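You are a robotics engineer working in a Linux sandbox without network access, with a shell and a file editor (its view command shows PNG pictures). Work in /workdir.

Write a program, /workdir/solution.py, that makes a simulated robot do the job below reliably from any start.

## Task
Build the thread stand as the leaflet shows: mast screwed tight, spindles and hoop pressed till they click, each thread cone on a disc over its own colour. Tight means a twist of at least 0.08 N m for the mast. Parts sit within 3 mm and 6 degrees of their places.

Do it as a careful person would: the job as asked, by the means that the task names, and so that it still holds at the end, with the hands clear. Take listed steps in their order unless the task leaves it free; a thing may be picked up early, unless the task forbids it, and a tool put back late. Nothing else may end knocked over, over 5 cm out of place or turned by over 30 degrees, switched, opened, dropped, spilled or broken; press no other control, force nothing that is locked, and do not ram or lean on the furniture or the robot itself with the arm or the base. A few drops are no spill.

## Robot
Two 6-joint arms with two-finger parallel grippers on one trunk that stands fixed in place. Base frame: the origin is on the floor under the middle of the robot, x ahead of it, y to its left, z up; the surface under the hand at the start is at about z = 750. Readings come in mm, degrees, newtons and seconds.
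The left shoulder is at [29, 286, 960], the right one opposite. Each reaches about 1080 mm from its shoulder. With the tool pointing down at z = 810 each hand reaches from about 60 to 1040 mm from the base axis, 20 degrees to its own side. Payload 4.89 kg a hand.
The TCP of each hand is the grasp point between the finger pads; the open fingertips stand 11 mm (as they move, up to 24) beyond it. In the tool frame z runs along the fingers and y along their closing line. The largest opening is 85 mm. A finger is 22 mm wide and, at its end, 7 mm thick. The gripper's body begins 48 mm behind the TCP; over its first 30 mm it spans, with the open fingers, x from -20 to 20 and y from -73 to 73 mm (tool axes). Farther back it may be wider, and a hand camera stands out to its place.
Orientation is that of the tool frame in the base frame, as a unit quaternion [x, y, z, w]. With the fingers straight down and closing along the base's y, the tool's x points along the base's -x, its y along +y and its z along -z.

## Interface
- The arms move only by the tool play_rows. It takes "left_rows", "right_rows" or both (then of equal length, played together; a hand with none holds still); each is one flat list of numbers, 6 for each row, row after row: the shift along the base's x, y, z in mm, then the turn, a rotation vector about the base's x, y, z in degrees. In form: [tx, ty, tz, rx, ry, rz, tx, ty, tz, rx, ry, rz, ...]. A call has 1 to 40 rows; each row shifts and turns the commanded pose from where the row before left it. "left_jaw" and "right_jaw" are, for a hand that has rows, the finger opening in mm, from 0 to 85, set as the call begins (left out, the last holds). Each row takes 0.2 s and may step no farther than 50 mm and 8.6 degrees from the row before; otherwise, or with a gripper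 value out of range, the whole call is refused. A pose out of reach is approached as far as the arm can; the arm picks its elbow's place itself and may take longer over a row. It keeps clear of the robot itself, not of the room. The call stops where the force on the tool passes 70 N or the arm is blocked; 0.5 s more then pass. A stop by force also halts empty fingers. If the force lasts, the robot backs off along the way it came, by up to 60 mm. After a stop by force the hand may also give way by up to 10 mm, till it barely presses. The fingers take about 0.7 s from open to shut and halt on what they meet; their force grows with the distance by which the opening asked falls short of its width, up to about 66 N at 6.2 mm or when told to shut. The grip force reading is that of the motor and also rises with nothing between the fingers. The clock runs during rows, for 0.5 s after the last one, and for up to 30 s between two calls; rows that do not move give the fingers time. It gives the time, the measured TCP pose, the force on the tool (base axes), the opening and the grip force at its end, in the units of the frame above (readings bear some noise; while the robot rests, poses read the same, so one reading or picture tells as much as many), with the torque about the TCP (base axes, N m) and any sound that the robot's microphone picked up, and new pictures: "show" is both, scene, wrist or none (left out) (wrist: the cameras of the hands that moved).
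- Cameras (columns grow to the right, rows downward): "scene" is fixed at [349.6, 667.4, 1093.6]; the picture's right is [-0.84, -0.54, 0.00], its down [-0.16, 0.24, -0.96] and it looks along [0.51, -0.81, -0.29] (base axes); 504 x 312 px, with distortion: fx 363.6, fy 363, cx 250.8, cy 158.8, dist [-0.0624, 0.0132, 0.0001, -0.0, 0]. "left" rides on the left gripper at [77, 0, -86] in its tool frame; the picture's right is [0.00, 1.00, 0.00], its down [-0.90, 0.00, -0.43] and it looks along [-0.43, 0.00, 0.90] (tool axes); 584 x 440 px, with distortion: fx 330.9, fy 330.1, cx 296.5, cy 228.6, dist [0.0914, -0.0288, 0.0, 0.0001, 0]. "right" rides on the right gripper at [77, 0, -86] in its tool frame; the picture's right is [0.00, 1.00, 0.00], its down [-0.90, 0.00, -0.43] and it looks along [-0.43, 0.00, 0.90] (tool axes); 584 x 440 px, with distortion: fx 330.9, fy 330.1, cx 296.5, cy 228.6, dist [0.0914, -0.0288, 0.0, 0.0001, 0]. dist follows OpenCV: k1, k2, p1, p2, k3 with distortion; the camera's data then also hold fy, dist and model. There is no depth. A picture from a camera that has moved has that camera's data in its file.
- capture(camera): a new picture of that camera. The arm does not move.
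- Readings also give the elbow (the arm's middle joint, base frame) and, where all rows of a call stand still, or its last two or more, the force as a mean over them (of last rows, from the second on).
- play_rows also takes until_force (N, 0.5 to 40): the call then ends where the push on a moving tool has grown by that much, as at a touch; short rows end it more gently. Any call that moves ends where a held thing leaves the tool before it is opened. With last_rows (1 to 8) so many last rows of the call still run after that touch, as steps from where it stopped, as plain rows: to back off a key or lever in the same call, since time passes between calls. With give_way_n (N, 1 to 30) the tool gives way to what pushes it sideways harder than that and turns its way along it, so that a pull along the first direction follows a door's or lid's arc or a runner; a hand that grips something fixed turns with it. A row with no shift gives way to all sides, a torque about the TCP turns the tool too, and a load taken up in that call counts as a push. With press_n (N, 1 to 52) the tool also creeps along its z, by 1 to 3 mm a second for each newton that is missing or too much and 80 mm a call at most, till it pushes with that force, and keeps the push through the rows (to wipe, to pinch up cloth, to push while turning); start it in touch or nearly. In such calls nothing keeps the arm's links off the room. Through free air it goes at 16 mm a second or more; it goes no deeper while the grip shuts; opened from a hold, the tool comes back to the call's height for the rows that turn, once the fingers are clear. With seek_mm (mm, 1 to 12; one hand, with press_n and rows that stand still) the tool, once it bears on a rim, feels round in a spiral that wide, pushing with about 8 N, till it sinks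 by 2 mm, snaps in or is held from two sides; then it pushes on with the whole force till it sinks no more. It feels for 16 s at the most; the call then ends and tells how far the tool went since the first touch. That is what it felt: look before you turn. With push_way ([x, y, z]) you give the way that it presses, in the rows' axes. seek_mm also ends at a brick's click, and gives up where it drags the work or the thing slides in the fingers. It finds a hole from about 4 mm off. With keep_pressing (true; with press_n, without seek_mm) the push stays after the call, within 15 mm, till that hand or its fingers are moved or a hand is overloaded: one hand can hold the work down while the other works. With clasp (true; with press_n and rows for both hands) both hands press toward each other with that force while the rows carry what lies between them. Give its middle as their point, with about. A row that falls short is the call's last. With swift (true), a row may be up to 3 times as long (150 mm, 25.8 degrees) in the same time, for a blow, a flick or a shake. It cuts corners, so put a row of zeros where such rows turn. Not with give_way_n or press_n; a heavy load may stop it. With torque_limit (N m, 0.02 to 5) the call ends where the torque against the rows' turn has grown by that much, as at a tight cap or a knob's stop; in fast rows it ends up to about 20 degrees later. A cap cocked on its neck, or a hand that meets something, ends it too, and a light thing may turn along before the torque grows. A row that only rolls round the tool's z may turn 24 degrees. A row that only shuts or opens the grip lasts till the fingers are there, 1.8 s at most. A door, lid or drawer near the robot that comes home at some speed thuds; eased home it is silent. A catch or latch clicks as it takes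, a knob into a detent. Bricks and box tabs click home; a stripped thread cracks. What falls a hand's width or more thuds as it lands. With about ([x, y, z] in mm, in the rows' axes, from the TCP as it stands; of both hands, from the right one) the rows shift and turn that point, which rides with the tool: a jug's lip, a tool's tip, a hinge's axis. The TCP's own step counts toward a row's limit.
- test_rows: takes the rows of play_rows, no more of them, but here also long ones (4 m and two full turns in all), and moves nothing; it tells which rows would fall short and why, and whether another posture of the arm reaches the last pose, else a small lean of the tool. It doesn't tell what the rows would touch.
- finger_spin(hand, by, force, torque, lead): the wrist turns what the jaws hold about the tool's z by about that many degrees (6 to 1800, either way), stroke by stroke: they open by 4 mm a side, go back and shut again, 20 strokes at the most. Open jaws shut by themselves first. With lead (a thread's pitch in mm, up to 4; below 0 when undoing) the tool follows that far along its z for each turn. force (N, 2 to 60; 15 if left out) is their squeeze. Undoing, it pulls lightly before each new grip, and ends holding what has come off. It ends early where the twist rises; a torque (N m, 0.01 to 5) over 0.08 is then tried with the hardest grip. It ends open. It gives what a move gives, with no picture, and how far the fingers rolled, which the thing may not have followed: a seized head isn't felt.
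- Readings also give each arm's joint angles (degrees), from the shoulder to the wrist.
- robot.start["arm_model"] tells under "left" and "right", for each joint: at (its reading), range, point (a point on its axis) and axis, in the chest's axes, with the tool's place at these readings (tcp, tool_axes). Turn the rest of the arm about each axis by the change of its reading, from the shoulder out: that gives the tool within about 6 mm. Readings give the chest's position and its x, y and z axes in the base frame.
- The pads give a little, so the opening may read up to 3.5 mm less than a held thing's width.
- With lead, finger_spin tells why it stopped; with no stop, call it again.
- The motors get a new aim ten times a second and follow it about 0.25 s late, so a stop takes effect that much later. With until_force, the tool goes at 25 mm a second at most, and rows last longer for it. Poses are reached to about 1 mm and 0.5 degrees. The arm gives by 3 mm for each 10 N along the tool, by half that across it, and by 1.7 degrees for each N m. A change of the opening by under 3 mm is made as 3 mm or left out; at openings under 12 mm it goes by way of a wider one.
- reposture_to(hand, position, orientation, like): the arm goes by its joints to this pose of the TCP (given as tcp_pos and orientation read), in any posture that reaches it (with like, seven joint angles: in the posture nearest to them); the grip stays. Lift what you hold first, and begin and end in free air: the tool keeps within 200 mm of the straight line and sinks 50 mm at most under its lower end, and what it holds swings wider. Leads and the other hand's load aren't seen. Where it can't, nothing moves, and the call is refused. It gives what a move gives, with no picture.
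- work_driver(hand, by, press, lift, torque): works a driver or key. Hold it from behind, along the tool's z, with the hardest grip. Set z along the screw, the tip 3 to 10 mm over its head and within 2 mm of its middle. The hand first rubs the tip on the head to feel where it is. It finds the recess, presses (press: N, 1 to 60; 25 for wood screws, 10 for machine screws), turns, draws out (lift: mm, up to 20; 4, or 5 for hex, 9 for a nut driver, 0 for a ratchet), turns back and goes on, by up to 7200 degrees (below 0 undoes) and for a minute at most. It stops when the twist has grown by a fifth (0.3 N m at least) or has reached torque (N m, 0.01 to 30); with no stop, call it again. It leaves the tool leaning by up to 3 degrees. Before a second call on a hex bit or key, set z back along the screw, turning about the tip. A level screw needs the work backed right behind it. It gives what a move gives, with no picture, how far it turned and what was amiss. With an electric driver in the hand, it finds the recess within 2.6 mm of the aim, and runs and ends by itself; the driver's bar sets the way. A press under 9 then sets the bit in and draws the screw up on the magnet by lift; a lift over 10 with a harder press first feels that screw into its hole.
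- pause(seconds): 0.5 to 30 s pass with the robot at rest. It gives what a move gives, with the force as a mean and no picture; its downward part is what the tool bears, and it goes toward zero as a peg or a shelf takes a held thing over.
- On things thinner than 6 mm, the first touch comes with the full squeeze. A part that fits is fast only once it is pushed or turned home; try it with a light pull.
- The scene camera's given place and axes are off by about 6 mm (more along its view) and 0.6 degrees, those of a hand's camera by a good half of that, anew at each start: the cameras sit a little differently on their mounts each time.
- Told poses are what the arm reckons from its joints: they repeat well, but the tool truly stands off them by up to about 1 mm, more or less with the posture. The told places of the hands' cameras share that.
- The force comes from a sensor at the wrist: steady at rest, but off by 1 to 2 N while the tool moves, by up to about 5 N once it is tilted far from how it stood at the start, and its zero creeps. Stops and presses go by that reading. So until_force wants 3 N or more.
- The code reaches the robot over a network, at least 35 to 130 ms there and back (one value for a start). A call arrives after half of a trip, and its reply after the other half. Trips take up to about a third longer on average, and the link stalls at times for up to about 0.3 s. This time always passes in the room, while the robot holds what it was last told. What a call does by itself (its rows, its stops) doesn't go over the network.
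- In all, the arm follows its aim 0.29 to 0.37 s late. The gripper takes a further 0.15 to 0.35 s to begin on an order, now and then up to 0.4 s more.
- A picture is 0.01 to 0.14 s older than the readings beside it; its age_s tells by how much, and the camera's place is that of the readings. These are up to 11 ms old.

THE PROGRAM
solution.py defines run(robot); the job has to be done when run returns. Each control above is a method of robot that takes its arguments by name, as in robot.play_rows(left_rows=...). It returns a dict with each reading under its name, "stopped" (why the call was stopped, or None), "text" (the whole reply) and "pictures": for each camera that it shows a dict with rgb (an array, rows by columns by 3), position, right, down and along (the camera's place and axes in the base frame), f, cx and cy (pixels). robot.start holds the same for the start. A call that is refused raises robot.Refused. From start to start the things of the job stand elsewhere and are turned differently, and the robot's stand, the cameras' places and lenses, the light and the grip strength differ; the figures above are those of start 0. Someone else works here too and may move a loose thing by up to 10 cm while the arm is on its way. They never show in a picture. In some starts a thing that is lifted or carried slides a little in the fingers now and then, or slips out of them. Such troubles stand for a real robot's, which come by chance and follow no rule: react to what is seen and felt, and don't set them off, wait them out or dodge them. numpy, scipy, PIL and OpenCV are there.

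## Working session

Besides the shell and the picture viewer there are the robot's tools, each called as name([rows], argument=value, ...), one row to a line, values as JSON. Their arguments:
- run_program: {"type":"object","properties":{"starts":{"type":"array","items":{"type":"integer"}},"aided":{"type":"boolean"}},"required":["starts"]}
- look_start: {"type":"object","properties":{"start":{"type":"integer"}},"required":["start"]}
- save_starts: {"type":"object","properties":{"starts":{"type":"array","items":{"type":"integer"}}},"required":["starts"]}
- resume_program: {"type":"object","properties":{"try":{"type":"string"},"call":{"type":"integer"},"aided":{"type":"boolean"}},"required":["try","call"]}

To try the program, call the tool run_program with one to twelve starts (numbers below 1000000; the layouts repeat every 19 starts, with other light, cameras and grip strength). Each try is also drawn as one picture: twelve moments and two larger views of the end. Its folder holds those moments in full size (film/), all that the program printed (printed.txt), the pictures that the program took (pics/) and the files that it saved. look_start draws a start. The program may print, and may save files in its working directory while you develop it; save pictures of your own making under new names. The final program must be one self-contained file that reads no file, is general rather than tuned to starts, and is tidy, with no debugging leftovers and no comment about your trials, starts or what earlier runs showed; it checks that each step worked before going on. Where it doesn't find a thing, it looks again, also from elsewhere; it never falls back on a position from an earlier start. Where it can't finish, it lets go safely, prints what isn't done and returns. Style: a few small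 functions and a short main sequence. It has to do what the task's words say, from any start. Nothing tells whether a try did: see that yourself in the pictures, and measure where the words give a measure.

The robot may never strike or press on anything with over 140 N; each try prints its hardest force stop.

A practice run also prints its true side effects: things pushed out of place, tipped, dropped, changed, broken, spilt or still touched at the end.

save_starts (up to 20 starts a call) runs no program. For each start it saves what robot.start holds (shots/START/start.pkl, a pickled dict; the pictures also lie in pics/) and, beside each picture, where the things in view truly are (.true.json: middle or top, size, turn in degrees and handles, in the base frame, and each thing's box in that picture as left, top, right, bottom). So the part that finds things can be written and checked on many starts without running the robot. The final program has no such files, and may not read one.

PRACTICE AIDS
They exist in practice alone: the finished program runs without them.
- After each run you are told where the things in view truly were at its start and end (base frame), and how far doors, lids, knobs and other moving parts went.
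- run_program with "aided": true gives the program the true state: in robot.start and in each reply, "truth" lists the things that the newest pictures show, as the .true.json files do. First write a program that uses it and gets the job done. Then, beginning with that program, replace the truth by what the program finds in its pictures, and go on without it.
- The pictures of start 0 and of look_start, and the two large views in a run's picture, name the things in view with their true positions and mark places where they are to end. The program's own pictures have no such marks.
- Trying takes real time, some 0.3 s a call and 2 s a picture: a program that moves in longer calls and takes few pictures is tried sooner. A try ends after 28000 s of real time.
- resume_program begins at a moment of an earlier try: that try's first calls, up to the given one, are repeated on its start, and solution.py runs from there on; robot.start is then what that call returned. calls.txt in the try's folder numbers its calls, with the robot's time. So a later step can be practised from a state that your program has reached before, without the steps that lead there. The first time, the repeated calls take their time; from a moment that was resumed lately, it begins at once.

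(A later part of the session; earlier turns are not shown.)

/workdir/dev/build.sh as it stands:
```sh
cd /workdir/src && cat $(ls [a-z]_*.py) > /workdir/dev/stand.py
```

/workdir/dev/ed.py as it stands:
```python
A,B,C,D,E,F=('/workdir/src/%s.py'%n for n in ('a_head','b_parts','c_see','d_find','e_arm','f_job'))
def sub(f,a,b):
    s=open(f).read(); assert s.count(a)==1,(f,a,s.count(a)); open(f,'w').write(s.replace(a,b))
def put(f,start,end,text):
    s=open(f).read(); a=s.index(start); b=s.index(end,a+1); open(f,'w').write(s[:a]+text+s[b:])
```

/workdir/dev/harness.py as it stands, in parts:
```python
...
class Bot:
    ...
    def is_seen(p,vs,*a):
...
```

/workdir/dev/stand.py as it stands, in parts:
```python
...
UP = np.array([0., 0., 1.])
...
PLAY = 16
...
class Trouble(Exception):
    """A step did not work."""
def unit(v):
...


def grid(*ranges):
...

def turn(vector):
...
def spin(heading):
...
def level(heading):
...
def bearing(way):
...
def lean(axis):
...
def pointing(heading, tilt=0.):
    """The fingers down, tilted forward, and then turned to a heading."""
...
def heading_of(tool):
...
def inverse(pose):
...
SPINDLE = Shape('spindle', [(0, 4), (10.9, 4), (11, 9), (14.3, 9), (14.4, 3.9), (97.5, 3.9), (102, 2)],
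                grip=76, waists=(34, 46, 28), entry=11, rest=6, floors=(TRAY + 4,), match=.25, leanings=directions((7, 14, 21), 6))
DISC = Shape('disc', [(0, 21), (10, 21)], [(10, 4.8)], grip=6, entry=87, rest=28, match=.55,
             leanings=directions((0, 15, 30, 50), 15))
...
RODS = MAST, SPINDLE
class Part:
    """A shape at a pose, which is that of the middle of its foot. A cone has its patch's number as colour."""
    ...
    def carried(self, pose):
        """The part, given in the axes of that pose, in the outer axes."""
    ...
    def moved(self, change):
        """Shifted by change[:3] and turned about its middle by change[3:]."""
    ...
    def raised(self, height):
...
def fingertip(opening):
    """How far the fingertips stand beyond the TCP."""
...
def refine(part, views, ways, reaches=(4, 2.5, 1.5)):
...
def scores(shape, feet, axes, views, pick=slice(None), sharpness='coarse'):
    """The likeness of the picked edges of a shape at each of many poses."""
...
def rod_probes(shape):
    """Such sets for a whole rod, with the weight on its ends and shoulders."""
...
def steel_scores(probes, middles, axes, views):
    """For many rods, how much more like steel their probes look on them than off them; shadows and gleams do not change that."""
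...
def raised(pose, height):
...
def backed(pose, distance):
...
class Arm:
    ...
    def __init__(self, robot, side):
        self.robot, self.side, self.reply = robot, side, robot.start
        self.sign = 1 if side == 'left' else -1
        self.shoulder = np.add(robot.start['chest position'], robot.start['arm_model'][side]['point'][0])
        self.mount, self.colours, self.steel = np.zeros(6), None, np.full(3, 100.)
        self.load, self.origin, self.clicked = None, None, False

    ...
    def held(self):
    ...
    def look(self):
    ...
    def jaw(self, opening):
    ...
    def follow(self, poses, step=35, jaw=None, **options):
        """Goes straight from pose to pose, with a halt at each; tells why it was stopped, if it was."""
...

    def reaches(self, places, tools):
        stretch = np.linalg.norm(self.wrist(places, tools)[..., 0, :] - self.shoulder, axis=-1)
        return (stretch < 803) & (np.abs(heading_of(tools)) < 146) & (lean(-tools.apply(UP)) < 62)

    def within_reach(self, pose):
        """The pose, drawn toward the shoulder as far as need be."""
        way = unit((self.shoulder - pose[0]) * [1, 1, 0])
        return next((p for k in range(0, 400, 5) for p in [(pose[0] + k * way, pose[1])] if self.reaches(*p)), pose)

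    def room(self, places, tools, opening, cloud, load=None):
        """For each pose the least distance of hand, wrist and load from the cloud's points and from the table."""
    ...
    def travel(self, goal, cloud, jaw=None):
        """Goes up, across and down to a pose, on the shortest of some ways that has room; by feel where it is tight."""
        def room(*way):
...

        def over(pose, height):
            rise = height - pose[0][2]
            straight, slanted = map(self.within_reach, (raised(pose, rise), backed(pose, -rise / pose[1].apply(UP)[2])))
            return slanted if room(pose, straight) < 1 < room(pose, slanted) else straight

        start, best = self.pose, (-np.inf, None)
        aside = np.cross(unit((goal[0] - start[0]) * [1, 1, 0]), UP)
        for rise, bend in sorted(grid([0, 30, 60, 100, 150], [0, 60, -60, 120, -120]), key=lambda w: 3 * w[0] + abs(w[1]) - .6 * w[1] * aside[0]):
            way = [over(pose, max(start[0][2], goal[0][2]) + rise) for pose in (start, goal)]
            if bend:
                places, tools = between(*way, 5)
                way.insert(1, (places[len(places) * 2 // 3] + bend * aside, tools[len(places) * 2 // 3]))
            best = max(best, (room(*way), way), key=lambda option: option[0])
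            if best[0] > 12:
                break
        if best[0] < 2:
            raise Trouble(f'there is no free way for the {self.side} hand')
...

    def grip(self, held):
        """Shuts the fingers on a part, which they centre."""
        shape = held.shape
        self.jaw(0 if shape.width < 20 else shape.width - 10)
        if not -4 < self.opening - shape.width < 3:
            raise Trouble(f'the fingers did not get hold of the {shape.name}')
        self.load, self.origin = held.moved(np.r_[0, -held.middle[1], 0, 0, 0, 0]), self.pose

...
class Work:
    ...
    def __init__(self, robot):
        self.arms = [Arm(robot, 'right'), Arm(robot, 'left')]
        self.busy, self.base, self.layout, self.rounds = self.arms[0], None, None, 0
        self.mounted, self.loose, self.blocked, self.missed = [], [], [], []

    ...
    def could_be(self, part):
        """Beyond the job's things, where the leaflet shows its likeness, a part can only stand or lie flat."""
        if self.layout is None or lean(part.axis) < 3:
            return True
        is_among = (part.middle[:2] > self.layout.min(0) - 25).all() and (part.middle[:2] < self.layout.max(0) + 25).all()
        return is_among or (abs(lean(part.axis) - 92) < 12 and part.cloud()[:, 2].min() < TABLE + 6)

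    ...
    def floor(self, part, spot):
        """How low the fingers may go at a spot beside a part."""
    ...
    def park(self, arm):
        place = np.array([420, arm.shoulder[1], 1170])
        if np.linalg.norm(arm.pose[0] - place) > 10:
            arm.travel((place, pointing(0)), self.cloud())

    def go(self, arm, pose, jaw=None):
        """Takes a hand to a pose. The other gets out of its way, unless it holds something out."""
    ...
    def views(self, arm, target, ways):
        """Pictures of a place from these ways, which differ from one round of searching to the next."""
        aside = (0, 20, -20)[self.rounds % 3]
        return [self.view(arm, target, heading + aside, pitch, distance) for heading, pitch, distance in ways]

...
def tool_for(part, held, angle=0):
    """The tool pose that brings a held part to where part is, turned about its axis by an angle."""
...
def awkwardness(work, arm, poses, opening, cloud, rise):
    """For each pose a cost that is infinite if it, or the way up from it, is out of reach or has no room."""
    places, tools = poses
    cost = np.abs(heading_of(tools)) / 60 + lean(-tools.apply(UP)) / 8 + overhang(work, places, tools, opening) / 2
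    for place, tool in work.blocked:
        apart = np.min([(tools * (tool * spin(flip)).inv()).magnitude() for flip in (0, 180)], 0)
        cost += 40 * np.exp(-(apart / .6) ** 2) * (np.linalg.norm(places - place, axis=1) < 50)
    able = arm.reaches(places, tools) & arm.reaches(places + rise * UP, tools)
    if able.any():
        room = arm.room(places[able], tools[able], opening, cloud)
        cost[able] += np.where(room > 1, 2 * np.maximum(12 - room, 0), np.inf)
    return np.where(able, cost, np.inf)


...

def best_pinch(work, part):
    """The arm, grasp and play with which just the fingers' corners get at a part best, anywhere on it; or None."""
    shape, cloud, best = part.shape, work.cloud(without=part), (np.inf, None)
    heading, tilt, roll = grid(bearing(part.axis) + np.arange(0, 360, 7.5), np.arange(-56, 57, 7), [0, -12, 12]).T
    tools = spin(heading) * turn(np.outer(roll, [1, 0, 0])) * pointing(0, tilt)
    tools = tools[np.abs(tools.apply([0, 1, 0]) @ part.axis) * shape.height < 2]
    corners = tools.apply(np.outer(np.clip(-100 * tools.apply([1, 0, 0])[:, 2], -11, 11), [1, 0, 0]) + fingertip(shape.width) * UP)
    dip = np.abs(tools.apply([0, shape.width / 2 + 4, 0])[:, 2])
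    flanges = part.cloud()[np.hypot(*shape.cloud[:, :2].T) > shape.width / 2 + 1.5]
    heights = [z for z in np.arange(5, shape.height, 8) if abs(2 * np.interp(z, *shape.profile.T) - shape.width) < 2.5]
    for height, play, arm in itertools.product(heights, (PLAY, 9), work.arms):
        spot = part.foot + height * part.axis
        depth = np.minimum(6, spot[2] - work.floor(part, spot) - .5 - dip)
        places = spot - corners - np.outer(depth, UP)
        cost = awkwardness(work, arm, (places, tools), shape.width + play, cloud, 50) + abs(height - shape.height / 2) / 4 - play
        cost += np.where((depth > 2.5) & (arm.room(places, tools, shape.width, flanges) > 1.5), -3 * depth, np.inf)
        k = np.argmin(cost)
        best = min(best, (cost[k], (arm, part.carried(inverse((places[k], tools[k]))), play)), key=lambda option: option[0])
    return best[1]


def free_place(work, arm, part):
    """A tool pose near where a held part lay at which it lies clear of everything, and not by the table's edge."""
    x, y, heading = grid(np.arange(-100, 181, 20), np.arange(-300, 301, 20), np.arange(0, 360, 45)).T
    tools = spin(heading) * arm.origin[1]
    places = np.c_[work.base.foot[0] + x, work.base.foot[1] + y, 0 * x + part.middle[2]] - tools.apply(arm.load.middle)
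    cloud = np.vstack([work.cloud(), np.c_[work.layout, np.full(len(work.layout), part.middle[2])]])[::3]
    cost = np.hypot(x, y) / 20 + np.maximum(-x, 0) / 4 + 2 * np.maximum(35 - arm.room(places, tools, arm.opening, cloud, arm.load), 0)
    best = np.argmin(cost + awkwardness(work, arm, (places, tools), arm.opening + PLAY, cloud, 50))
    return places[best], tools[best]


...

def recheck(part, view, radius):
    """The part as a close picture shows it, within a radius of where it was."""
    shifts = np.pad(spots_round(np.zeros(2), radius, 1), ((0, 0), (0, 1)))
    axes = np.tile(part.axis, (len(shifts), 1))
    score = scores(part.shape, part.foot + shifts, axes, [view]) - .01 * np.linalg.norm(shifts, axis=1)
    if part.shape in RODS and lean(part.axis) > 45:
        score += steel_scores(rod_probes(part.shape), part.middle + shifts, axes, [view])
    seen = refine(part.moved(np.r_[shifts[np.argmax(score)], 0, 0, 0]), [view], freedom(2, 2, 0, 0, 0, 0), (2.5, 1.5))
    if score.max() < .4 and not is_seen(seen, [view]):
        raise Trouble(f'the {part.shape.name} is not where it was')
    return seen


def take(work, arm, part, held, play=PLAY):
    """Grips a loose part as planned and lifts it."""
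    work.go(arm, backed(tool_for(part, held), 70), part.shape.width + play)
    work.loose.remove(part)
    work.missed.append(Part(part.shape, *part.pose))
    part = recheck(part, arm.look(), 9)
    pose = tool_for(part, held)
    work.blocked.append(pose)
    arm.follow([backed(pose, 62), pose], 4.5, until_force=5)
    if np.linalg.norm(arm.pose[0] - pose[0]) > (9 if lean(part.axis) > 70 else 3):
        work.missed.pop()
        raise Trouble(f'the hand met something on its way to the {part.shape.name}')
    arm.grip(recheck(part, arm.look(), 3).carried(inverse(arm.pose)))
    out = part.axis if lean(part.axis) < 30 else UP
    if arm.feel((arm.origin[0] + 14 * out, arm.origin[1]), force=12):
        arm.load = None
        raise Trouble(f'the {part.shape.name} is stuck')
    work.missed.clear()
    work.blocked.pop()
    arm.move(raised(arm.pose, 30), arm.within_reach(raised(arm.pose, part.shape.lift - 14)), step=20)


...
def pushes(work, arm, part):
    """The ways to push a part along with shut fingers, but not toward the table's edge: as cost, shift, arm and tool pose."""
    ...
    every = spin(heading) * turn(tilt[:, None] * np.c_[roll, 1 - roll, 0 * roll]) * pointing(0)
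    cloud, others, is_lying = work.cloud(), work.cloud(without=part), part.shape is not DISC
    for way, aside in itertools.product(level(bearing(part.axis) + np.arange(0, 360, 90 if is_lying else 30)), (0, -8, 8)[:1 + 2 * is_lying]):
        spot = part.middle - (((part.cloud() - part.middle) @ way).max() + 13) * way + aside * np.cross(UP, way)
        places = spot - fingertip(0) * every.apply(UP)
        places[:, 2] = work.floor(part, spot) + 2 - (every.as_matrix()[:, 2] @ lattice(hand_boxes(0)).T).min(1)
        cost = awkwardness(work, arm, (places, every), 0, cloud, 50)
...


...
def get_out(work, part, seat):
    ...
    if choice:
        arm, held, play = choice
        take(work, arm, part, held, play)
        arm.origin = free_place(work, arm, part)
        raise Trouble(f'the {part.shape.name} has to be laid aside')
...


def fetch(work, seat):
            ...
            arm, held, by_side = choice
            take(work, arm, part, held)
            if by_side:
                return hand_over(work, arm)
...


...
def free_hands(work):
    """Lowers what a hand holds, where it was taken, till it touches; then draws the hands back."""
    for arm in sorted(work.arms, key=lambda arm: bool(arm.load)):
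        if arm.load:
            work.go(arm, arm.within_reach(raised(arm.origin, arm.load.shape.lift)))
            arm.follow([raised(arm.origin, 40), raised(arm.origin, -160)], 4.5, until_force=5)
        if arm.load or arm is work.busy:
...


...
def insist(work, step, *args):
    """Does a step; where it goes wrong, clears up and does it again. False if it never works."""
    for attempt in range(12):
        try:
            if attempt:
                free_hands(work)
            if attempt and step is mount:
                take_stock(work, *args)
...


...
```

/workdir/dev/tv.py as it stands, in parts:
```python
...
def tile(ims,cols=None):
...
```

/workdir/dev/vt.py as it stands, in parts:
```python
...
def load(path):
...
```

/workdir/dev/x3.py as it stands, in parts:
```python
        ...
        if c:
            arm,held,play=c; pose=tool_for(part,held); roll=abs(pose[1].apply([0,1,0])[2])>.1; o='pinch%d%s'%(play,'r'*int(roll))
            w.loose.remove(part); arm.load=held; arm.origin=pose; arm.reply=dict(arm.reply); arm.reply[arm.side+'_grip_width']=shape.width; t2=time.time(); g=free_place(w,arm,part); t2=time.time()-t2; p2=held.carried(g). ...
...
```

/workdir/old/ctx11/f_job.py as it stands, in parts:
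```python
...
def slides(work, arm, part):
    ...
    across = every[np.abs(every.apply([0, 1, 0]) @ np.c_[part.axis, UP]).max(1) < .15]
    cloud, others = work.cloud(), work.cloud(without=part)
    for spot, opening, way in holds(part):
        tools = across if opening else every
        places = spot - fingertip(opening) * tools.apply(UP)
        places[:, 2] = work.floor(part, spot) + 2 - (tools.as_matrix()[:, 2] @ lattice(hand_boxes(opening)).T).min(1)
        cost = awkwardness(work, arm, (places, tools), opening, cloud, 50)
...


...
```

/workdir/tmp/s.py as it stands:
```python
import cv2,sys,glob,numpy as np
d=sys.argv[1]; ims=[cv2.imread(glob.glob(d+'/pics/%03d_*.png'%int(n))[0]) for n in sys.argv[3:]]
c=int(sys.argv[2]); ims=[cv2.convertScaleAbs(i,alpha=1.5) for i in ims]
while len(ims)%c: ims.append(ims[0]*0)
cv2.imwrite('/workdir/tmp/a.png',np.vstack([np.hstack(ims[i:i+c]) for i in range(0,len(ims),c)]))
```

```bash
cd /workdir; dev/v 036_start178 'would meet' 0 9 5 170; grep -h "out of reach" runs/036_start176/log.txt runs/039_start205/log.txt | cut -c150-420; grep -n "def park" -A5 old/ctx9/f_job.py old/ctx8/f_job.py | head -14
```

```text
 #637 t2075 r uf=4 rows=31 [721.1 129.7 783.4] h54 l48 F [0.4 -0.5 3.5] w 0.0 35.0 ["row 31: touch; the commanded pose now lies on the row's line, as far along as the too
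 #638 t2076 r rows=3 [721.1 129.9 784.6] h54 l48 F [0.6 -0.6 1.7] w 0.0 35.0 
 #639 t2078 r rows=6 jaw=0.0 [721.1 130.0 784.7] h54 l48 F [0.5 -0.3 1.6] w 0.0 35.7 
 #640 t2080 r uf=12 rows=9 [742.2 130.8 786.8] h54 l48 F [1.7 -0.3 1.9] w 0.0 36.0 ["row 7: touch; the commanded pose now lies on the row's line, as far along as the tool
 #641 t2082 r rows=6 jaw=0.0 [742.1 130.8 788.0] h54 l48 F [1.9 -0.4 1.8] w 0.0 35.0 
 #642 t2084 r rows=4 [705.5 158.1 828.1] h54 l48 F [0.8 -0.8 1.7] w 0.0 36.1 
PRINT Trouble: the spindle had to be slid out.
 #643 t2086 r rows=6 jaw=16.0 [705.6 158.1 828.1] h54 l48 F [0.8 -0.7 1.7] w 16.0 0.0 
 #644 t2088 r rows=6 [663.3 188.6 874.7] h54 l48 F [1.6 -0.3 1.4] w 16.0 0.1 
 #645 t2090 r rows=29 [663.9 188.5 918.8] h54 l48 F [1.3 -0.7 1.7] w 16.0 0.0 ['right hand out of reach, approached as far as the arm can: row 2 (row 2: the arm would mee
PRINT Trouble: the right hand did not get to its place: None.
 #646 t2092 r rows=6 jaw=32.0 [663.9 188.5 918.8] h54 l48 F [1.4 -0.6 1.7] w 32.0 0.0 
 #647 t2093 r rows=6 [663.9 188.5 918.9] h54 l48 F [1.2 -0.5 1.7] w 32.0 0.0 ['right hand out of reach, approached as far as the arm can: row 1 (row 1: the arm would meet
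PRINT Trouble: the right hand did not get to its place: None.
 #648 t2095 r rows=6 jaw=48.0 [663.9 188.5 918.8] h54 l48 F [1.0 -0.5 1.7] w 48.0 0.0 
 as the arm can: row 4 (row 4: joint 3 at its end (1 is at the shoulder); short by 24.0 mm and 4.0 degrees)']
 as the arm can: row 1 (row 1: the arm can't take that pose from this posture; short by 0.0 mm and 3.0 degrees)"]
old/ctx9/f_job.py:46:    def park(self, arm):
old/ctx9/f_job.py-47-        place = np.array([500, arm.shoulder[1], 1080])
old/ctx9/f_job.py-48-        if np.linalg.norm(arm.pose[0] - place) > 10:
old/ctx9/f_job.py-49-            arm.travel((place, pointing(0)), self.cloud())
old/ctx9/f_job.py-50-
old/ctx9/f_job.py-51-    def go(self, arm, pose, jaw=None):
--
old/ctx8/f_job.py:46:    def park(self, arm):
old/ctx8/f_job.py-47-        place = np.array([500, arm.shoulder[1], 1080])
old/ctx8/f_job.py-48-        if np.linalg.norm(arm.pose[0] - place) > 10:
old/ctx8/f_job.py-49-            arm.travel((place, pointing(0)), self.cloud())
old/ctx8/f_job.py-50-
old/ctx8/f_job.py-51-    def go(self, arm, pose, jaw=None):
```

```bash
cd /workdir; cat > tmp/e.py <<'EOF'
import sys; sys.path.insert(0,'/workdir/dev')
from ed import *
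# arms keep apart
sub(E,"        self.mount, self.colours,","        self.parking = np.array([420, self.shoulder[1], 1170])\n        self.mount, self.colours,")
put(E,"    def reaches(","    def within_reach(",'''    def reaches(self, places, tools):
        """Which poses the arm can take without coming near where the other one parks."""
        wrist = self.wrist(places, tools)
        stretch = np.linalg.norm(wrist[..., 0, :] - self.shoulder, axis=-1)
        apart = np.linalg.norm(wrist[..., :2] - self.parking[:2] * [1, -1], axis=-1).min(-1)
        return (stretch < 803) & (apart > 180) & (np.abs(heading_of(tools)) < 146) & (lean(-tools.apply(UP)) < 62)

''')
sub(F,"""        place = np.array([420, arm.shoulder[1], 1170])
        if np.linalg.norm(arm.pose[0] - place) > 10:
            arm.travel((place, pointing(0)), self.cloud())""","""        if np.linalg.norm(arm.pose[0] - arm.parking) > 10:
            arm.travel((arm.parking, pointing(0)), self.cloud())""")
sub(F,"    able = arm.reaches(places, tools) & arm.reaches(places + rise * UP, tools)\n",
"    able = np.all([arm.reaches(places + away, tools) for away in (0, rise * UP, -70 * tools.apply(UP))], 0)\n")
sub(F,"infinite if it, or the way up from it, is","infinite if it, or the way up or back from it, is")
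sub(E,"""        for rise, bend in sorted(grid([0, 30, 60, 100, 150], [0, 60, -60, 120, -120]), key=lambda w: 3 * w[0] + abs(w[1]) - .6 * w[1] * aside[0]):
""","""        detours = grid([0, 30, 60, 100, 150, 210], [0, 60, -60, 120, -120])
        for rise, bend in sorted(detours, key=lambda way: 3 * way[0] + abs(way[1]) - .6 * way[1] * aside[0]):
""")
# widths
sub(E,'''    def grip(self, held):
        """Shuts the fingers on a part, which they centre."""
        shape = held.shape
        self.jaw(0 if shape.width < 20 else shape.width - 10)
        if not -4 < self.opening - shape.width < 3:''','''    def grip(self, held):
        """Shuts the fingers on a part, which they centre."""
        shape = held.shape
        self.jaw(0 if shape.width < 20 else shape.width - 10)
        if not shape.width - 4 < self.opening < max(shape.width, 2 * shape.profile[:, 1].max()) + 3:''')
put(F,"def best_pinch(","def free_place(",'''def low_tips(tools, opening, share):
    """The ways from the TCP to the fingertips' low side: to their corner where a share of their slope is enough for that."""
    aside = np.clip(-tools.as_matrix()[:, 2, :2] / share, -1, 1) * [11, 9 * (opening == 0)]
    return tools.apply(np.c_[aside, np.full(len(tools), fingertip(opening))])


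def best_pinch(work, part):
    """The arm, grasp and opening with which just the fingers' corners get at a part best, anywhere on it; or None."""
    shape, cloud, best = part.shape, work.cloud(without=part), (np.inf, None)
    heading, tilt, roll = grid(bearing(part.axis) + np.arange(0, 360, 7.5), np.arange(-56, 57, 7), [0, -12, 12]).T
    tools = spin(heading) * turn(np.outer(roll, [1, 0, 0])) * pointing(0, tilt)
    tools = tools[np.abs(tools.apply([0, 1, 0]) @ part.axis) * shape.height < 2]
    for height, play, arm in itertools.product(np.arange(5, shape.height, 8), (PLAY, 9), work.arms):
        spot, width = part.foot + height * part.axis, 2 * np.interp(height, *shape.profile.T)
        flanges = part.cloud()[np.hypot(*shape.cloud[:, :2].T) > width / 2 + 1.5]
        depth = np.minimum(6, spot[2] - work.floor(part, spot) - .5 - np.abs(tools.apply([0, width / 2 + 4, 0])[:, 2]))
        places = spot - low_tips(tools, width, .2) - np.outer(depth, UP)
        can_hold = (depth > 2.5) & (width > shape.width - 2.5) & (arm.room(places, tools, width, flanges) > 1.5)
        cost = awkwardness(work, arm, (places, tools), width + play, cloud, 50) + np.where(can_hold, -3 * depth, np.inf)
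        cost += abs(height - shape.height / 2) / 4 + width - play
        k = np.argmin(cost)
        best = min(best, (cost[k], (arm, part.carried(inverse((places[k], tools[k]))), width + play)), key=lambda option: option[0])
    return best[1]


''')
put(F,"def recheck(","    arm.follow([backed(pose, 62)",'''def recheck(part, view, radius):
    """The part as a close picture shows it, near where it was; a lying rod is only corrected sideways."""
    is_lying_rod = part.shape in RODS and lean(part.axis) > 45
    ways = unit(np.cross(UP, [part.axis])) if is_lying_rod else np.eye(2, 3)
    shifts = grid(*[np.arange(-radius, radius + 1)] * len(ways)) @ ways
    axes = np.tile(part.axis, (len(shifts), 1))
    score = scores(part.shape, part.foot + shifts, axes, [view]) - .01 * np.linalg.norm(shifts, axis=1)
    if is_lying_rod:
        score += steel_scores(rod_probes(part.shape), part.middle + shifts, axes, [view])
    seen = refine(part.moved(np.r_[shifts[np.argmax(score)], 0, 0, 0]), [view], np.pad(2 * ways, ((0, 0), (0, 3))), (2.5, 1.5))
    if score.max() < .4 and not is_seen(seen, [view]):
        raise Trouble(f'the {part.shape.name} is not where it was')
    return seen


def take(work, arm, part, held, opening):
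    """Grips a loose part as planned and lifts it."""
    work.blocked.append(tool_for(part, held))
    work.go(arm, backed(tool_for(part, held), 70), opening)
    work.loose.remove(part)
    work.missed.append(Part(part.shape, *part.pose))
    part = recheck(part, arm.look(), 9)
    pose = tool_for(part, held)
''')
sub(F,"            take(work, arm, part, held)\n","            take(work, arm, part, held, part.shape.width + PLAY)\n")
sub(F,"""        arm, held, play = choice
        take(work, arm, part, held, play)
""","""        arm, held, opening = choice
        take(work, arm, part, held, opening)
""")
sub(F,'''    cloud, others, is_lying = work.cloud(), work.cloud(without=part), part.shape is not DISC
    for way, aside in itertools.product(level(bearing(part.axis) + np.arange(0, 360, 90 if is_lying else 30)), (0, -8, 8)[:1 + 2 * is_lying]):
        spot = part.middle - (((part.cloud() - part.middle) @ way).max() + 13) * way + aside * np.cross(UP, way)
        places = spot - fingertip(0) * every.apply(UP)
''','''    cloud, others = work.cloud(), work.cloud(without=part)
    for way, gap in itertools.product(level(bearing(part.axis) + np.arange(0, 360, 30 if part.shape is DISC else 90)), (7, 14)):
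        spot = part.middle - (((part.middle - part.cloud()) @ way).max() + gap) * way
        places = spot - low_tips(every, 0, .7)
''')
sub(F,"""            work.go(arm, arm.within_reach(raised(arm.origin, arm.load.shape.lift)))
            arm.follow([raised(arm.origin, 40), raised(arm.origin, -160)], 4.5, until_force=5)""","""            goal, arm.origin = arm.origin, arm.pose
            work.go(arm, arm.within_reach(raised(goal, arm.load.shape.lift)))
            arm.follow([raised(goal, 40), raised(goal, -160)], 4.5, until_force=5)""")
sub(F,"where it was taken, till it touches; then","where it was taken or else right here, till it touches; then")
sub(F,"    for attempt in range(12):\n        try:\n            if attempt:\n                free_hands(work)\n            if attempt and step is mount:","    for work.attempt in range(16):\n        try:\n            if work.attempt:\n                free_hands(work)\n            if work.attempt and step is mount:")
sub(F,"""which differ from one round of searching to the next.\"\"\"
        aside = (0, 20, -20)[self.rounds % 3]""","""which differ from one attempt to the next.\"\"\"
        aside = (0, 0, 20, -20)[self.attempt % 4]""")
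sub(F,"        self.busy, self.base, self.layout, self.rounds = self.arms[0], None, None, 0","        self.busy, self.base, self.layout, self.attempt, self.rounds = self.arms[0], None, None, 0, 0")
sub(F,"""a part can only stand or lie flat.\"\"\"
        if self.layout is None or lean(part.axis) < 3:""","""a part can only lie flat or stand without a holder.\"\"\"
        if self.layout is None or (lean(part.axis) < 3 and part.shape is not SPINDLE):""")
EOF
python3 tmp/e.py && sh dev/build.sh; sed -i "s/arm,held,play=c; pose=tool_for(part,held);/arm,held,play=c; pose=tool_for(part,held);/" dev/x3.py;  time dev/two dev/x3.py spindle 30 | cut -c1-90 | grep -v "^pinch2[34] "
```

```text
/workdir/dev/stand.py:687: RuntimeWarning: invalid value encountered in arcsin
  across = level(np.degrees(np.arctan2(y, x) + self.sign * np.arcsin(127 / np.hypot(x, y))
Counter({'plan': 14, 'pinch23': 7, 'none': 4, 'pinch24': 3, 'pinch23r': 1, 'pinch27r': 1})
none r32 n5 pushes 18
none r52 n5 pushes 2
pinch23r r94 n6 lean18 at32 3.1s 4.5s to [ -20. -180.] room 46 True
none r55 n4 pushes 0
pinch27r r15 n1 lean24 at23 1.9s 4.1s to [160.  20.] room 56 True
none r30 n6 pushes 9
/workdir/dev/stand.py:687: RuntimeWarning: invalid value encountered in arcsin
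  across = level(np.degrees(np.arctan2(y, x) + self.sign * np.arcsin(127 / np.hypot(x, y))
Counter({'plan': 16, 'pinch23': 6, 'pinch23r': 3, 'none': 2, 'pinch24': 2, 'pinch16': 1})
none r55 n6 pushes 4
pinch23r r54 n2 lean14 at68 4.0s 4.8s to [ -80. -160.] room 54 True
none r34 n5 pushes 3
pinch23r r59 n4 lean50 at70 2.1s 4.7s to [  40. -120.] room 15 True
pinch16 r55 n4 lean14 at64 3.4s 4.6s to [ 160. -100.] room 38 True
pinch23r r91 n5 lean12 at77 1.9s 4.7s to [140. -60.] room 48 True
real	2m54.276s
user	4m23.555s
sys	0m27.549s
```

```bash
cd /workdir && wc -l src/*.py && cat dev/conf.json && mkdir -p old/ctx12 && cp src/*.py old/ctx12/ && cat src/a_head.py src/b_parts.py
```

```text
   77 src/a_head.py
  141 src/b_parts.py
  148 src/c_see.py
  219 src/d_find.py
  195 src/e_arm.py
  690 src/f_job.py
 1470 total
{"shapes":["mast","spindle"],"drop":{"spindle":[2,5]},"late":0.5,"limit":1800,"seed":6}
"""Builds the thread stand: mast, six spindles, six discs, six cones by colour, hoop.

Lengths are mm, angles degrees, forces N. Every part is a turned shape that is found by laying its
outline on the edges in the hand cameras' pictures. A pose is a pair (position, rotation).
"""
import copy
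import functools
import itertools

import cv2
import numpy as np
from scipy.optimize import least_squares
from scipy.spatial.transform import Rotation as Rot

UP = np.array([0., 0., 1.])
TABLE, TRAY = 750., 758.
PLAY = 16
FAINT = .2


class Trouble(Exception):
    """A step did not work."""


def unit(v):
    return v / np.maximum(np.linalg.norm(v, axis=-1, keepdims=True), 1e-9)


def grid(*ranges):
    return np.stack(np.meshgrid(*ranges, indexing='ij'), -1).reshape(-1, len(ranges)).astype(float)


def turn(vector):
    return Rot.from_rotvec(vector, degrees=True)


def spin(heading):
    return turn(np.multiply.outer(heading, UP))


def level(heading):
    return spin(heading).apply([1, 0, 0])


def bearing(way):
    return np.degrees(np.arctan2(way[1], way[0]))


def swing(axis):
    """The shortest turn that takes the vertical to an axis."""
    return Rot.from_quat([-axis[1], axis[0], 0, 1.000001 + axis[2]])


def lean(axis):
    return np.degrees(np.arccos(np.clip(axis[..., 2], -1, 1)))


def directions(leans, step):
    """Axes all round, about step degrees apart, at each of these leans."""
    return np.vstack([spin(np.linspace(0, 360, int(360 * np.sin(np.radians(a)) / step) + 1, endpoint=False))
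                      .apply(turn([0, a, 0]).apply(UP)) for a in leans])


def pointing(heading, tilt=0.):
    """The fingers down, tilted forward, and then turned to a heading."""
    return spin(heading) * turn(np.multiply.outer(180. - tilt, [0, 1, 0]))


def heading_of(tool):
    q = (tool * pointing(0).inv()).as_quat(canonical=True)
    return np.degrees(2 * np.arctan2(q[..., 2], q[..., 3]))


def inverse(pose):
    return -pose[1].inv().apply(pose[0]), pose[1].inv()


# ---------------------------------------------------------------- the parts

def circle(centre, radius, count):
    """Points on a level circle, and its tangents there."""
    angles = np.arange(count) * 360 / count
    return centre + radius * level(angles), level(angles + 90)


class Shape:
    """A turned part, given by the (height, radius) corners of its profile from foot to top.

    rings are further circles that show on it; marks are edges that repeat every period degrees.
    It is gripped from its top at the height grip, from its side at one of the heights waists, and lift takes it
    clear of its holder even if it slides. On the stand its foot begins to engage entry above its seat and rests,
    before it is screwed, pressed or let slide, rest above it. It stands on one of floors, and counts as seen
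    from a likeness of match on. leanings are the axes at which it is sought when it does not stand upright.
    """

    def __init__(self, name, profile, rings=(), marks=(), period=10, grip=0, waists=(), lift=44, entry=0, rest=0,
                 floors=(TRAY, TABLE), match=.5, leanings=None):
        self.name, self.profile, self.period = name, np.array(profile, np.float32), period
        self.grip, self.waists, self.lift, self.entry, self.rest = grip, waists, lift, entry, rest
        self.floors, self.match, self.leanings = floors, match, leanings
        self.height, self.radius = float(profile[-1][0]), float(max(r for _, r in [*profile, *rings]))
        self.width = 2 * np.interp(grip, *self.profile.T)
        self.marks = [np.vstack(arrays) for arrays in zip(*marks, (np.zeros((0, 3)),) * 2)]
        edges = []
        for z, r in [*profile, *rings]:
            count = int(np.clip(r, 16, 48))
            edges += [(z, r, (k + .5) * 2 * np.pi / count, 0, 0) for k in range(count)]
        for (z0, r0), (z1, r1) in zip(profile, profile[1:]):
            count = int((z1 - z0) / 4)
            edges += [(z0 + (z1 - z0) * t, r0 + (r1 - r0) * t, 0, side, (r1 - r0) / (z1 - z0))
                      for t in (np.arange(count) + .5) / max(count, 1) for side in (-1, 1)]
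        self.edges = np.array(edges, np.float32)
        low, ring = self.edges[:, 0] < self.height / 2, self.edges[:, 3] == 0
        self.ends, self.shaft = (low & ring, ~low & ring), ~low & ~ring
        walls = [(z, np.interp(z, *self.profile.T)) for z in np.arange(self.height - 10, 0, -10)]
        self.cloud = np.vstack([circle(z * UP, r, int(np.clip(r * .7, 6, 40)))[0] for z, r in [*profile, *rings, *walls]])

    def outline(self, foot, axis, eye, pick=slice(None)):
        """Edge points and tangents as seen from eye, and which are in sight, for many poses at once."""
        z, r, angle, side, slope = self.edges[pick].T
        foot, axis = np.float32(foot), np.float32(axis)
        to_eye = np.float32(eye) - foot
        high = (to_eye * axis).sum(-1, keepdims=True)
        far = np.linalg.norm(to_eye - high * axis, axis=-1, keepdims=True)
        u = unit(to_eye - high * axis)
        frame = np.stack([u, np.cross(axis, u), axis], -2)
        graze = (r + slope * (high - z)) / np.maximum(far, 1e-3)
        angle = angle + side * np.arccos(np.clip(graze, -1, 1))
        cos, sin, ring = np.cos(angle), np.sin(angle), 1 - side * side
        points = np.stack([r * cos, r * sin, z + 0 * cos], -1)
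        tangents = np.stack([slope * cos - ring * sin, slope * sin + ring * cos, side * side + 0 * cos], -1)
        seen = (ring > 0) | (np.abs(graze) < 1)
        ray = unit(np.stack([far, 0 * far, high], -1) - points)
        for step in (1.5, 5, 12, 25, 50):
            x, y, h = np.moveaxis(points + step * ray, -1, 0)
            seen &= np.hypot(x, y) > np.interp(h, *self.profile.T, left=0, right=0) - .2
        return foot[..., None, :] + points @ frame, tangents @ frame, seen


PLATE = 14.5
SOCKETS = 64 * level(60. * np.arange(6))
PATCHES = [circle(69 * way + PLATE * UP, 26, 40) for way in unit(SOCKETS)]
SPOKES = [(np.outer(np.arange(18, 60, 4), level(a)) + side * level(a + 90) + 4.2 * UP, np.tile(level(a), (11, 1)))
          for a in (0, 120, 240) for side in (-1.8, 1.8)]

BASE = Shape('base', [(0, 100), (PLATE, 100), (PLATE + .1, 12), (28, 12)], marks=PATCHES, period=60, grip=28, match=.3)
MAST = Shape('mast', [(0, 7.8), (170, 7.8), (170.1, 4), (179.5, 4), (181, 2.7)],
             grip=126, waists=(80, 55, 30), lift=100, entry=8, rest=8, floors=(TRAY, TABLE, TABLE + PLATE), match=.33,
             leanings=directions((3, 6), 3))
SPINDLE = Shape('spindle', [(0, 4), (10.9, 4), (11, 9), (14.3, 9), (14.4, 3.9), (97.5, 3.9), (102, 2)],
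                grip=76, waists=(34, 46, 28), entry=11, rest=6, floors=(TRAY + 4,), match=.25, leanings=directions((7, 14, 21), 6))
DISC = Shape('disc', [(0, 21), (10, 21)], [(10, 4.8)], grip=6, entry=87, rest=28, match=.55,
             leanings=directions((0, 15, 30, 50), 15))
CONE = Shape('cone', [(0, 21), (6, 21), (6.1, 17.7), (58, 16.8), (61, 10), (69, 10)], [(69, 4.7)],
             grip=52, waists=(18,), entry=77, match=.42, leanings=directions((20, 35, 50, 65, 80, 93), 14))
HOOP = Shape('hoop', [(0, 12), (25, 12)], [(4.2, 62.2), (4.2, 65.4)], marks=SPOKES, period=120,
             grip=20, entry=12, rest=1.5, match=.45, leanings=directions((7, 14), 6))
RODS = MAST, SPINDLE


class Part:
    """A shape at a pose, which is that of the middle of its foot. A cone has its patch's number as colour."""

    def __init__(self, shape, foot, rotation=Rot.identity(), colour=None):
        self.shape, self.foot, self.rotation, self.colour = shape, np.array(foot, float), rotation, colour
        self.pose, self.axis = (self.foot, rotation), rotation.apply(UP)
        self.middle = self.foot + self.axis * shape.height / 2

    def points(self, local):
        return self.foot + self.rotation.apply(local)

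    def carried(self, pose):
        """The part, given in the axes of that pose, in the outer axes."""
        return Part(self.shape, pose[0] + pose[1].apply(self.foot), pose[1] * self.rotation, self.colour)

    def moved(self, change):
        """Shifted by change[:3] and turned about its middle by change[3:]."""
        foot = self.middle + change[:3] + turn(change[3:]).apply(self.foot - self.middle)
        return Part(self.shape, foot, turn(change[3:]) * self.rotation, self.colour)

    def raised(self, height):
        return self.moved(np.r_[height * UP, 0, 0, 0])

    def turned(self, angle):
        return self.moved(np.r_[0, 0, 0, angle * self.axis])

    def marks(self):
        points, tangents = self.shape.marks
        return self.points(points), self.rotation.apply(tangents), np.ones(len(points), bool)

    def outline(self, eye):
        return [np.concatenate(pair) for pair in zip(self.shape.outline(self.foot, self.axis, eye), self.marks())]

    def cloud(self):
        return self.points(self.shape.cloud)


def hand_boxes(opening):
    """The gripper as boxes in the tool frame, each as (lowest corner, highest corner), fingers first."""
    y, tip = opening / 2, fingertip(opening)
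    finger = [((-11, y, tip - 12), (11, y + 9, tip)), ((-11, y, tip - 38), (11, y + 14, tip - 12)),
              ((-19, y + 3, tip - 58), (19, y + 31, tip - 38)), ((-19, y + 3, -62), (19, 48 + y * .6, tip - 58))]
    fingers = [box for a, b in finger for box in ((a, b), ((a[0], -b[1], a[2]), (b[0], -a[1], b[2])))]
    body = [((-20, -61 - y * .28, -100), (20, 61 + y * .28, -48)), ((-38, -27, -190), (38, 27, -78)),
            ((-27, -38, -190), (27, 38, -78)), ((-54, -18, -118), (-30, 18, -81)), ((38, -14, -112), (97, 14, -80))]
    return np.array(fingers + body, float)


def lattice(boxes, count=2):
    """Points throughout boxes; with a count of 2 their corners."""
    return np.vstack([grid(*np.linspace(*box, count).T) for box in boxes])


def fingertip(opening):
    """How far the fingertips stand beyond the TCP."""
    return np.sqrt(57 ** 2 - (opening / 2 - 5) ** 2) - 32.5
```

```bash
cd /workdir && cat src/e_arm.py
```

```text
# ---------------------------------------------------------------- moving

def between(start, end, step):
    """Poses in steps from start (left out) to end; the hand turns by way of heading 0, as its wrist must."""
    headings = [heading_of(pose[1]) for pose in (start, end)]
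    leans = [(pose[1] * pointing(h).inv()).as_rotvec(degrees=True) for pose, h in zip((start, end), headings)]
    angle = abs(headings[1] - headings[0]) + np.linalg.norm(leans[1] - leans[0])
    count = int(max(np.linalg.norm(end[0] - start[0]) / step, angle / 8)) + 1
    places, tipped, turned = (np.linspace(a, b, count + 1)[1:] for a, b in ((start[0], end[0]), leans, headings))
    return places, turn(tipped) * pointing(turned)


def raised(pose, height):
    return pose[0] + height * UP, pose[1]


def backed(pose, distance):
    return pose[0] - distance * pose[1].apply(UP), pose[1]


class Arm:
    """One arm with its hand and camera. load is the part that it holds, in the tool frame, and origin where it took that."""

    def __init__(self, robot, side):
        self.robot, self.side, self.reply = robot, side, robot.start
        self.sign = 1 if side == 'left' else -1
        self.shoulder = np.add(robot.start['chest position'], robot.start['arm_model'][side]['point'][0])
        self.parking = np.array([420, self.shoulder[1], 1170])
        self.mount, self.colours, self.steel = np.zeros(6), None, np.full(3, 100.)
        self.load, self.origin, self.clicked = None, None, False

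    def read(self, name):
        return np.array(self.reply[f'{self.side}_{name}'])

    @property
    def pose(self):
        return self.read('tcp_pos'), Rot.from_quat(self.read('orientation'))

    @property
    def opening(self):
        return float(np.clip(self.read('grip_width'), 0, 85))

    @property
    def held(self):
        return self.load.carried(self.pose)

    def cloud(self):
        return self.pose[0] + self.pose[1].apply(lattice(hand_boxes(self.opening), 4))

    def call(self, control, **arguments):
        try:
            return getattr(self.robot, control)(**arguments)
        except self.robot.Refused as refusal:
            raise Trouble(f'{control} was refused: {refusal}') from refusal

    def look(self):
        picture = self.call('capture', camera=self.side)['pictures'][self.side]
        return View(picture, self.pose, self.opening, self.mount, self.steel)

    def play(self, rows, jaw=None, **options):
        """Plays rows and tells why they were stopped, if they were."""
        options[f'{self.side}_rows'] = np.ravel(rows).tolist()
        if jaw is not None:
            options[f'{self.side}_jaw'] = float(np.clip(jaw, 0, 85))
        self.reply = self.call('play_rows', **options)
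        self.clicked |= 'heard: snap' in self.reply['text']
        if self.load and (self.opening < self.load.shape.width - 5 or 'left the tool' in self.reply['text']):
            name, self.load = self.load.shape.name, None
            raise Trouble(f'the {name} slipped out of the fingers')
        return self.reply['stopped']

    def jaw(self, opening):
        self.play(np.zeros((6, 6)), opening)

    def follow(self, poses, step=35, jaw=None, **options):
        """Goes straight from pose to pose, with a halt at each; tells why it was stopped, if it was."""
        rows, last = [], self.pose
        for pose in poses:
            for place, tool in zip(*between(last, pose, step)):
                rows.append(np.r_[place - last[0], (tool * last[1].inv()).as_rotvec(degrees=True)])
                last = place, tool
            rows += [np.zeros(6)] * 2
        for k in range(0, len(rows), 40):
            stopped = self.play(rows[k:k + 40], jaw, **options)
            if stopped:
                return stopped

    def move(self, *poses, **options):
        stopped = self.follow(poses, **options)
        if stopped or np.linalg.norm(self.pose[0] - poses[-1][0]) > 25:
            raise Trouble(f'the {self.side} hand did not get to its place: {stopped}')

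    def feel(self, pose, step=4.5, force=5):
        """Goes slowly to a pose; True if it touched something on the way."""
        return bool(self.follow([pose], step, until_force=force))

    def wrist(self, places, tools):
        """The middles of the three wrist joints for these poses."""
        fingers = tools.apply(UP)
        last = places - 242 * fingers
        x, y = np.moveaxis(last - self.shoulder, -1, 0)[:2]
        across = level(np.degrees(np.arctan2(y, x) + self.sign * np.arcsin(127 / np.hypot(x, y))) + 90)
        middle = last - 100 * unit(np.cross(fingers, across))
        return np.stack([middle + self.sign * 127 * across, middle, last], -2)

    def reaches(self, places, tools):
        """Which poses the arm can take without coming near where the other one parks."""
        wrist = self.wrist(places, tools)
        stretch = np.linalg.norm(wrist[..., 0, :] - self.shoulder, axis=-1)
        apart = np.linalg.norm(wrist[..., :2] - self.parking[:2] * [1, -1], axis=-1).min(-1)
        return (stretch < 803) & (apart > 180) & (np.abs(heading_of(tools)) < 146) & (lean(-tools.apply(UP)) < 62)

    def within_reach(self, pose):
        """The pose, drawn toward the shoulder as far as need be."""
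        way = unit((self.shoulder - pose[0]) * [1, 1, 0])
        return next((p for k in range(0, 400, 5) for p in [(pose[0] + k * way, pose[1])] if self.reaches(*p)), pose)

    def room(self, places, tools, opening, cloud, load=None):
        """For each pose the least distance of hand, wrist and load from the cloud's points and from the table."""
        cloud = cloud[np.linalg.norm(cloud - places[:, None], axis=2).min(0) < 400]
        cloud = np.vstack([cloud, np.zeros(3)])
        local = np.float32((cloud - places[:, None]) @ tools.as_matrix())
        boxes, wrist = np.float32(hand_boxes(opening)), self.wrist(places, tools)
        gaps = [np.linalg.norm(local - np.clip(local, *box), axis=2) for box in boxes]
        gaps += [np.linalg.norm(cloud - wrist[:, k, None], axis=2) - 70 for k in range(3)]
        gaps += [places[:, 2:] + tools.as_matrix()[:, 2] @ lattice(boxes[4:]).T - TRAY,
                 wrist[..., 2] - 70 - TRAY]
        if load:
            x, y, z = np.moveaxis((local - load.foot) @ load.rotation.as_matrix(), -1, 0)
            gaps.append(np.max([np.hypot(x, y) - load.shape.radius, -z, z - load.shape.height], 0))
        return np.hstack(gaps).min(1)

    def travel(self, goal, cloud, jaw=None):
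        """Goes up, across and down to a pose, on the shortest of some ways that has room; by feel where it is tight."""
        def room(*way):
            legs = [between(a, b, 12) for a, b in zip(way, way[1:])]
            path = np.vstack([leg[0] for leg in legs]), Rot.concatenate([leg[1] for leg in legs])
            openings = {self.opening, self.opening if jaw is None else jaw}
            return min(self.room(*path, opening, cloud, self.load).min() for opening in openings) - 100 * (not self.reaches(*path).all())

        def over(pose, height):
            rise = height - pose[0][2]
            straight, slanted = map(self.within_reach, (raised(pose, rise), backed(pose, -rise / pose[1].apply(UP)[2])))
            return slanted if room(pose, straight) < 1 < room(pose, slanted) else straight

        start, best = self.pose, (-np.inf, None)
        aside = np.cross(unit((goal[0] - start[0]) * [1, 1, 0]), UP)
        detours = grid([0, 30, 60, 100, 150, 210], [0, 60, -60, 120, -120])
        for rise, bend in sorted(detours, key=lambda way: 3 * way[0] + abs(way[1]) - .6 * way[1] * aside[0]):
            way = [over(pose, max(start[0][2], goal[0][2]) + rise) for pose in (start, goal)]
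            if bend:
                places, tools = between(*way, 5)
                way.insert(1, (places[len(places) * 2 // 3] + bend * aside, tools[len(places) * 2 // 3]))
            best = max(best, (room(*way), way), key=lambda option: option[0])
            if best[0] > 12:
                break
        if best[0] < 2:
            raise Trouble(f'there is no free way for the {self.side} hand')
        up, *across = best[1]
        way = [up] * bool(np.linalg.norm(up[0] - start[0]) > 1) + across + [goal] * bool(np.linalg.norm(across[-1][0] - goal[0]) > .1)
        self.move(*way, jaw=jaw, **({'until_force': 10} if room(start, *way) < 1 else {}))
        if np.linalg.norm(self.read('ft_force')) > 18:
            self.move(raised(self.pose, 40))
            raise Trouble(f'the {self.side} hand met something')

    def relax(self, unloaded):
        """Gives way till the hand feels no more force than it did in free air."""
        for _ in range(4):
            force = self.read('ft_force') - unloaded
            if np.linalg.norm(force) < 6:
                return
            self.play([np.r_[force * [.15, .15, .35], 0, 0, 0], np.zeros(6), np.zeros(6)])

    def press(self, force, radius=0.):
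        """Presses down with a force and eases off again. With a radius it circles, round a point farther in, as the arm yields outward."""
        unloaded, inward = self.read('ft_force'), force / 14 * unit((self.shoulder - self.pose[0]) * [1, 1, 0])
        self.play([[0, 0, -force / 24, 0, 0, 0]] * 4)
        path = [np.outer(np.arange(-10, 7).clip(0) / 6, inward), circle(inward, radius, 14)[0], np.zeros((2, 3))]
        shifts = np.diff(np.vstack(path), axis=0) if radius else np.zeros((16, 3))
        self.play(np.pad(shifts, ((0, 0), (0, 3))), press_n=force, push_way=[0, 0, -1])
        self.relax(unloaded)

    def grip(self, held):
        """Shuts the fingers on a part, which they centre."""
        shape = held.shape
        self.jaw(0 if shape.width < 20 else shape.width - 10)
        if not shape.width - 4 < self.opening < max(shape.width, 2 * shape.profile[:, 1].max()) + 3:
            raise Trouble(f'the fingers did not get hold of the {shape.name}')
        self.load, self.origin = held.moved(np.r_[0, -held.middle[1], 0, 0, 0, 0]), self.pose

    def let_go(self, back=70):
        """Opens the fingers and draws them away."""
        opening, self.load = (self.load.shape.width if self.load else self.opening) + PLAY, None
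        self.jaw(opening)
        self.follow([self.within_reach(backed(self.pose, back))], step=20)
```

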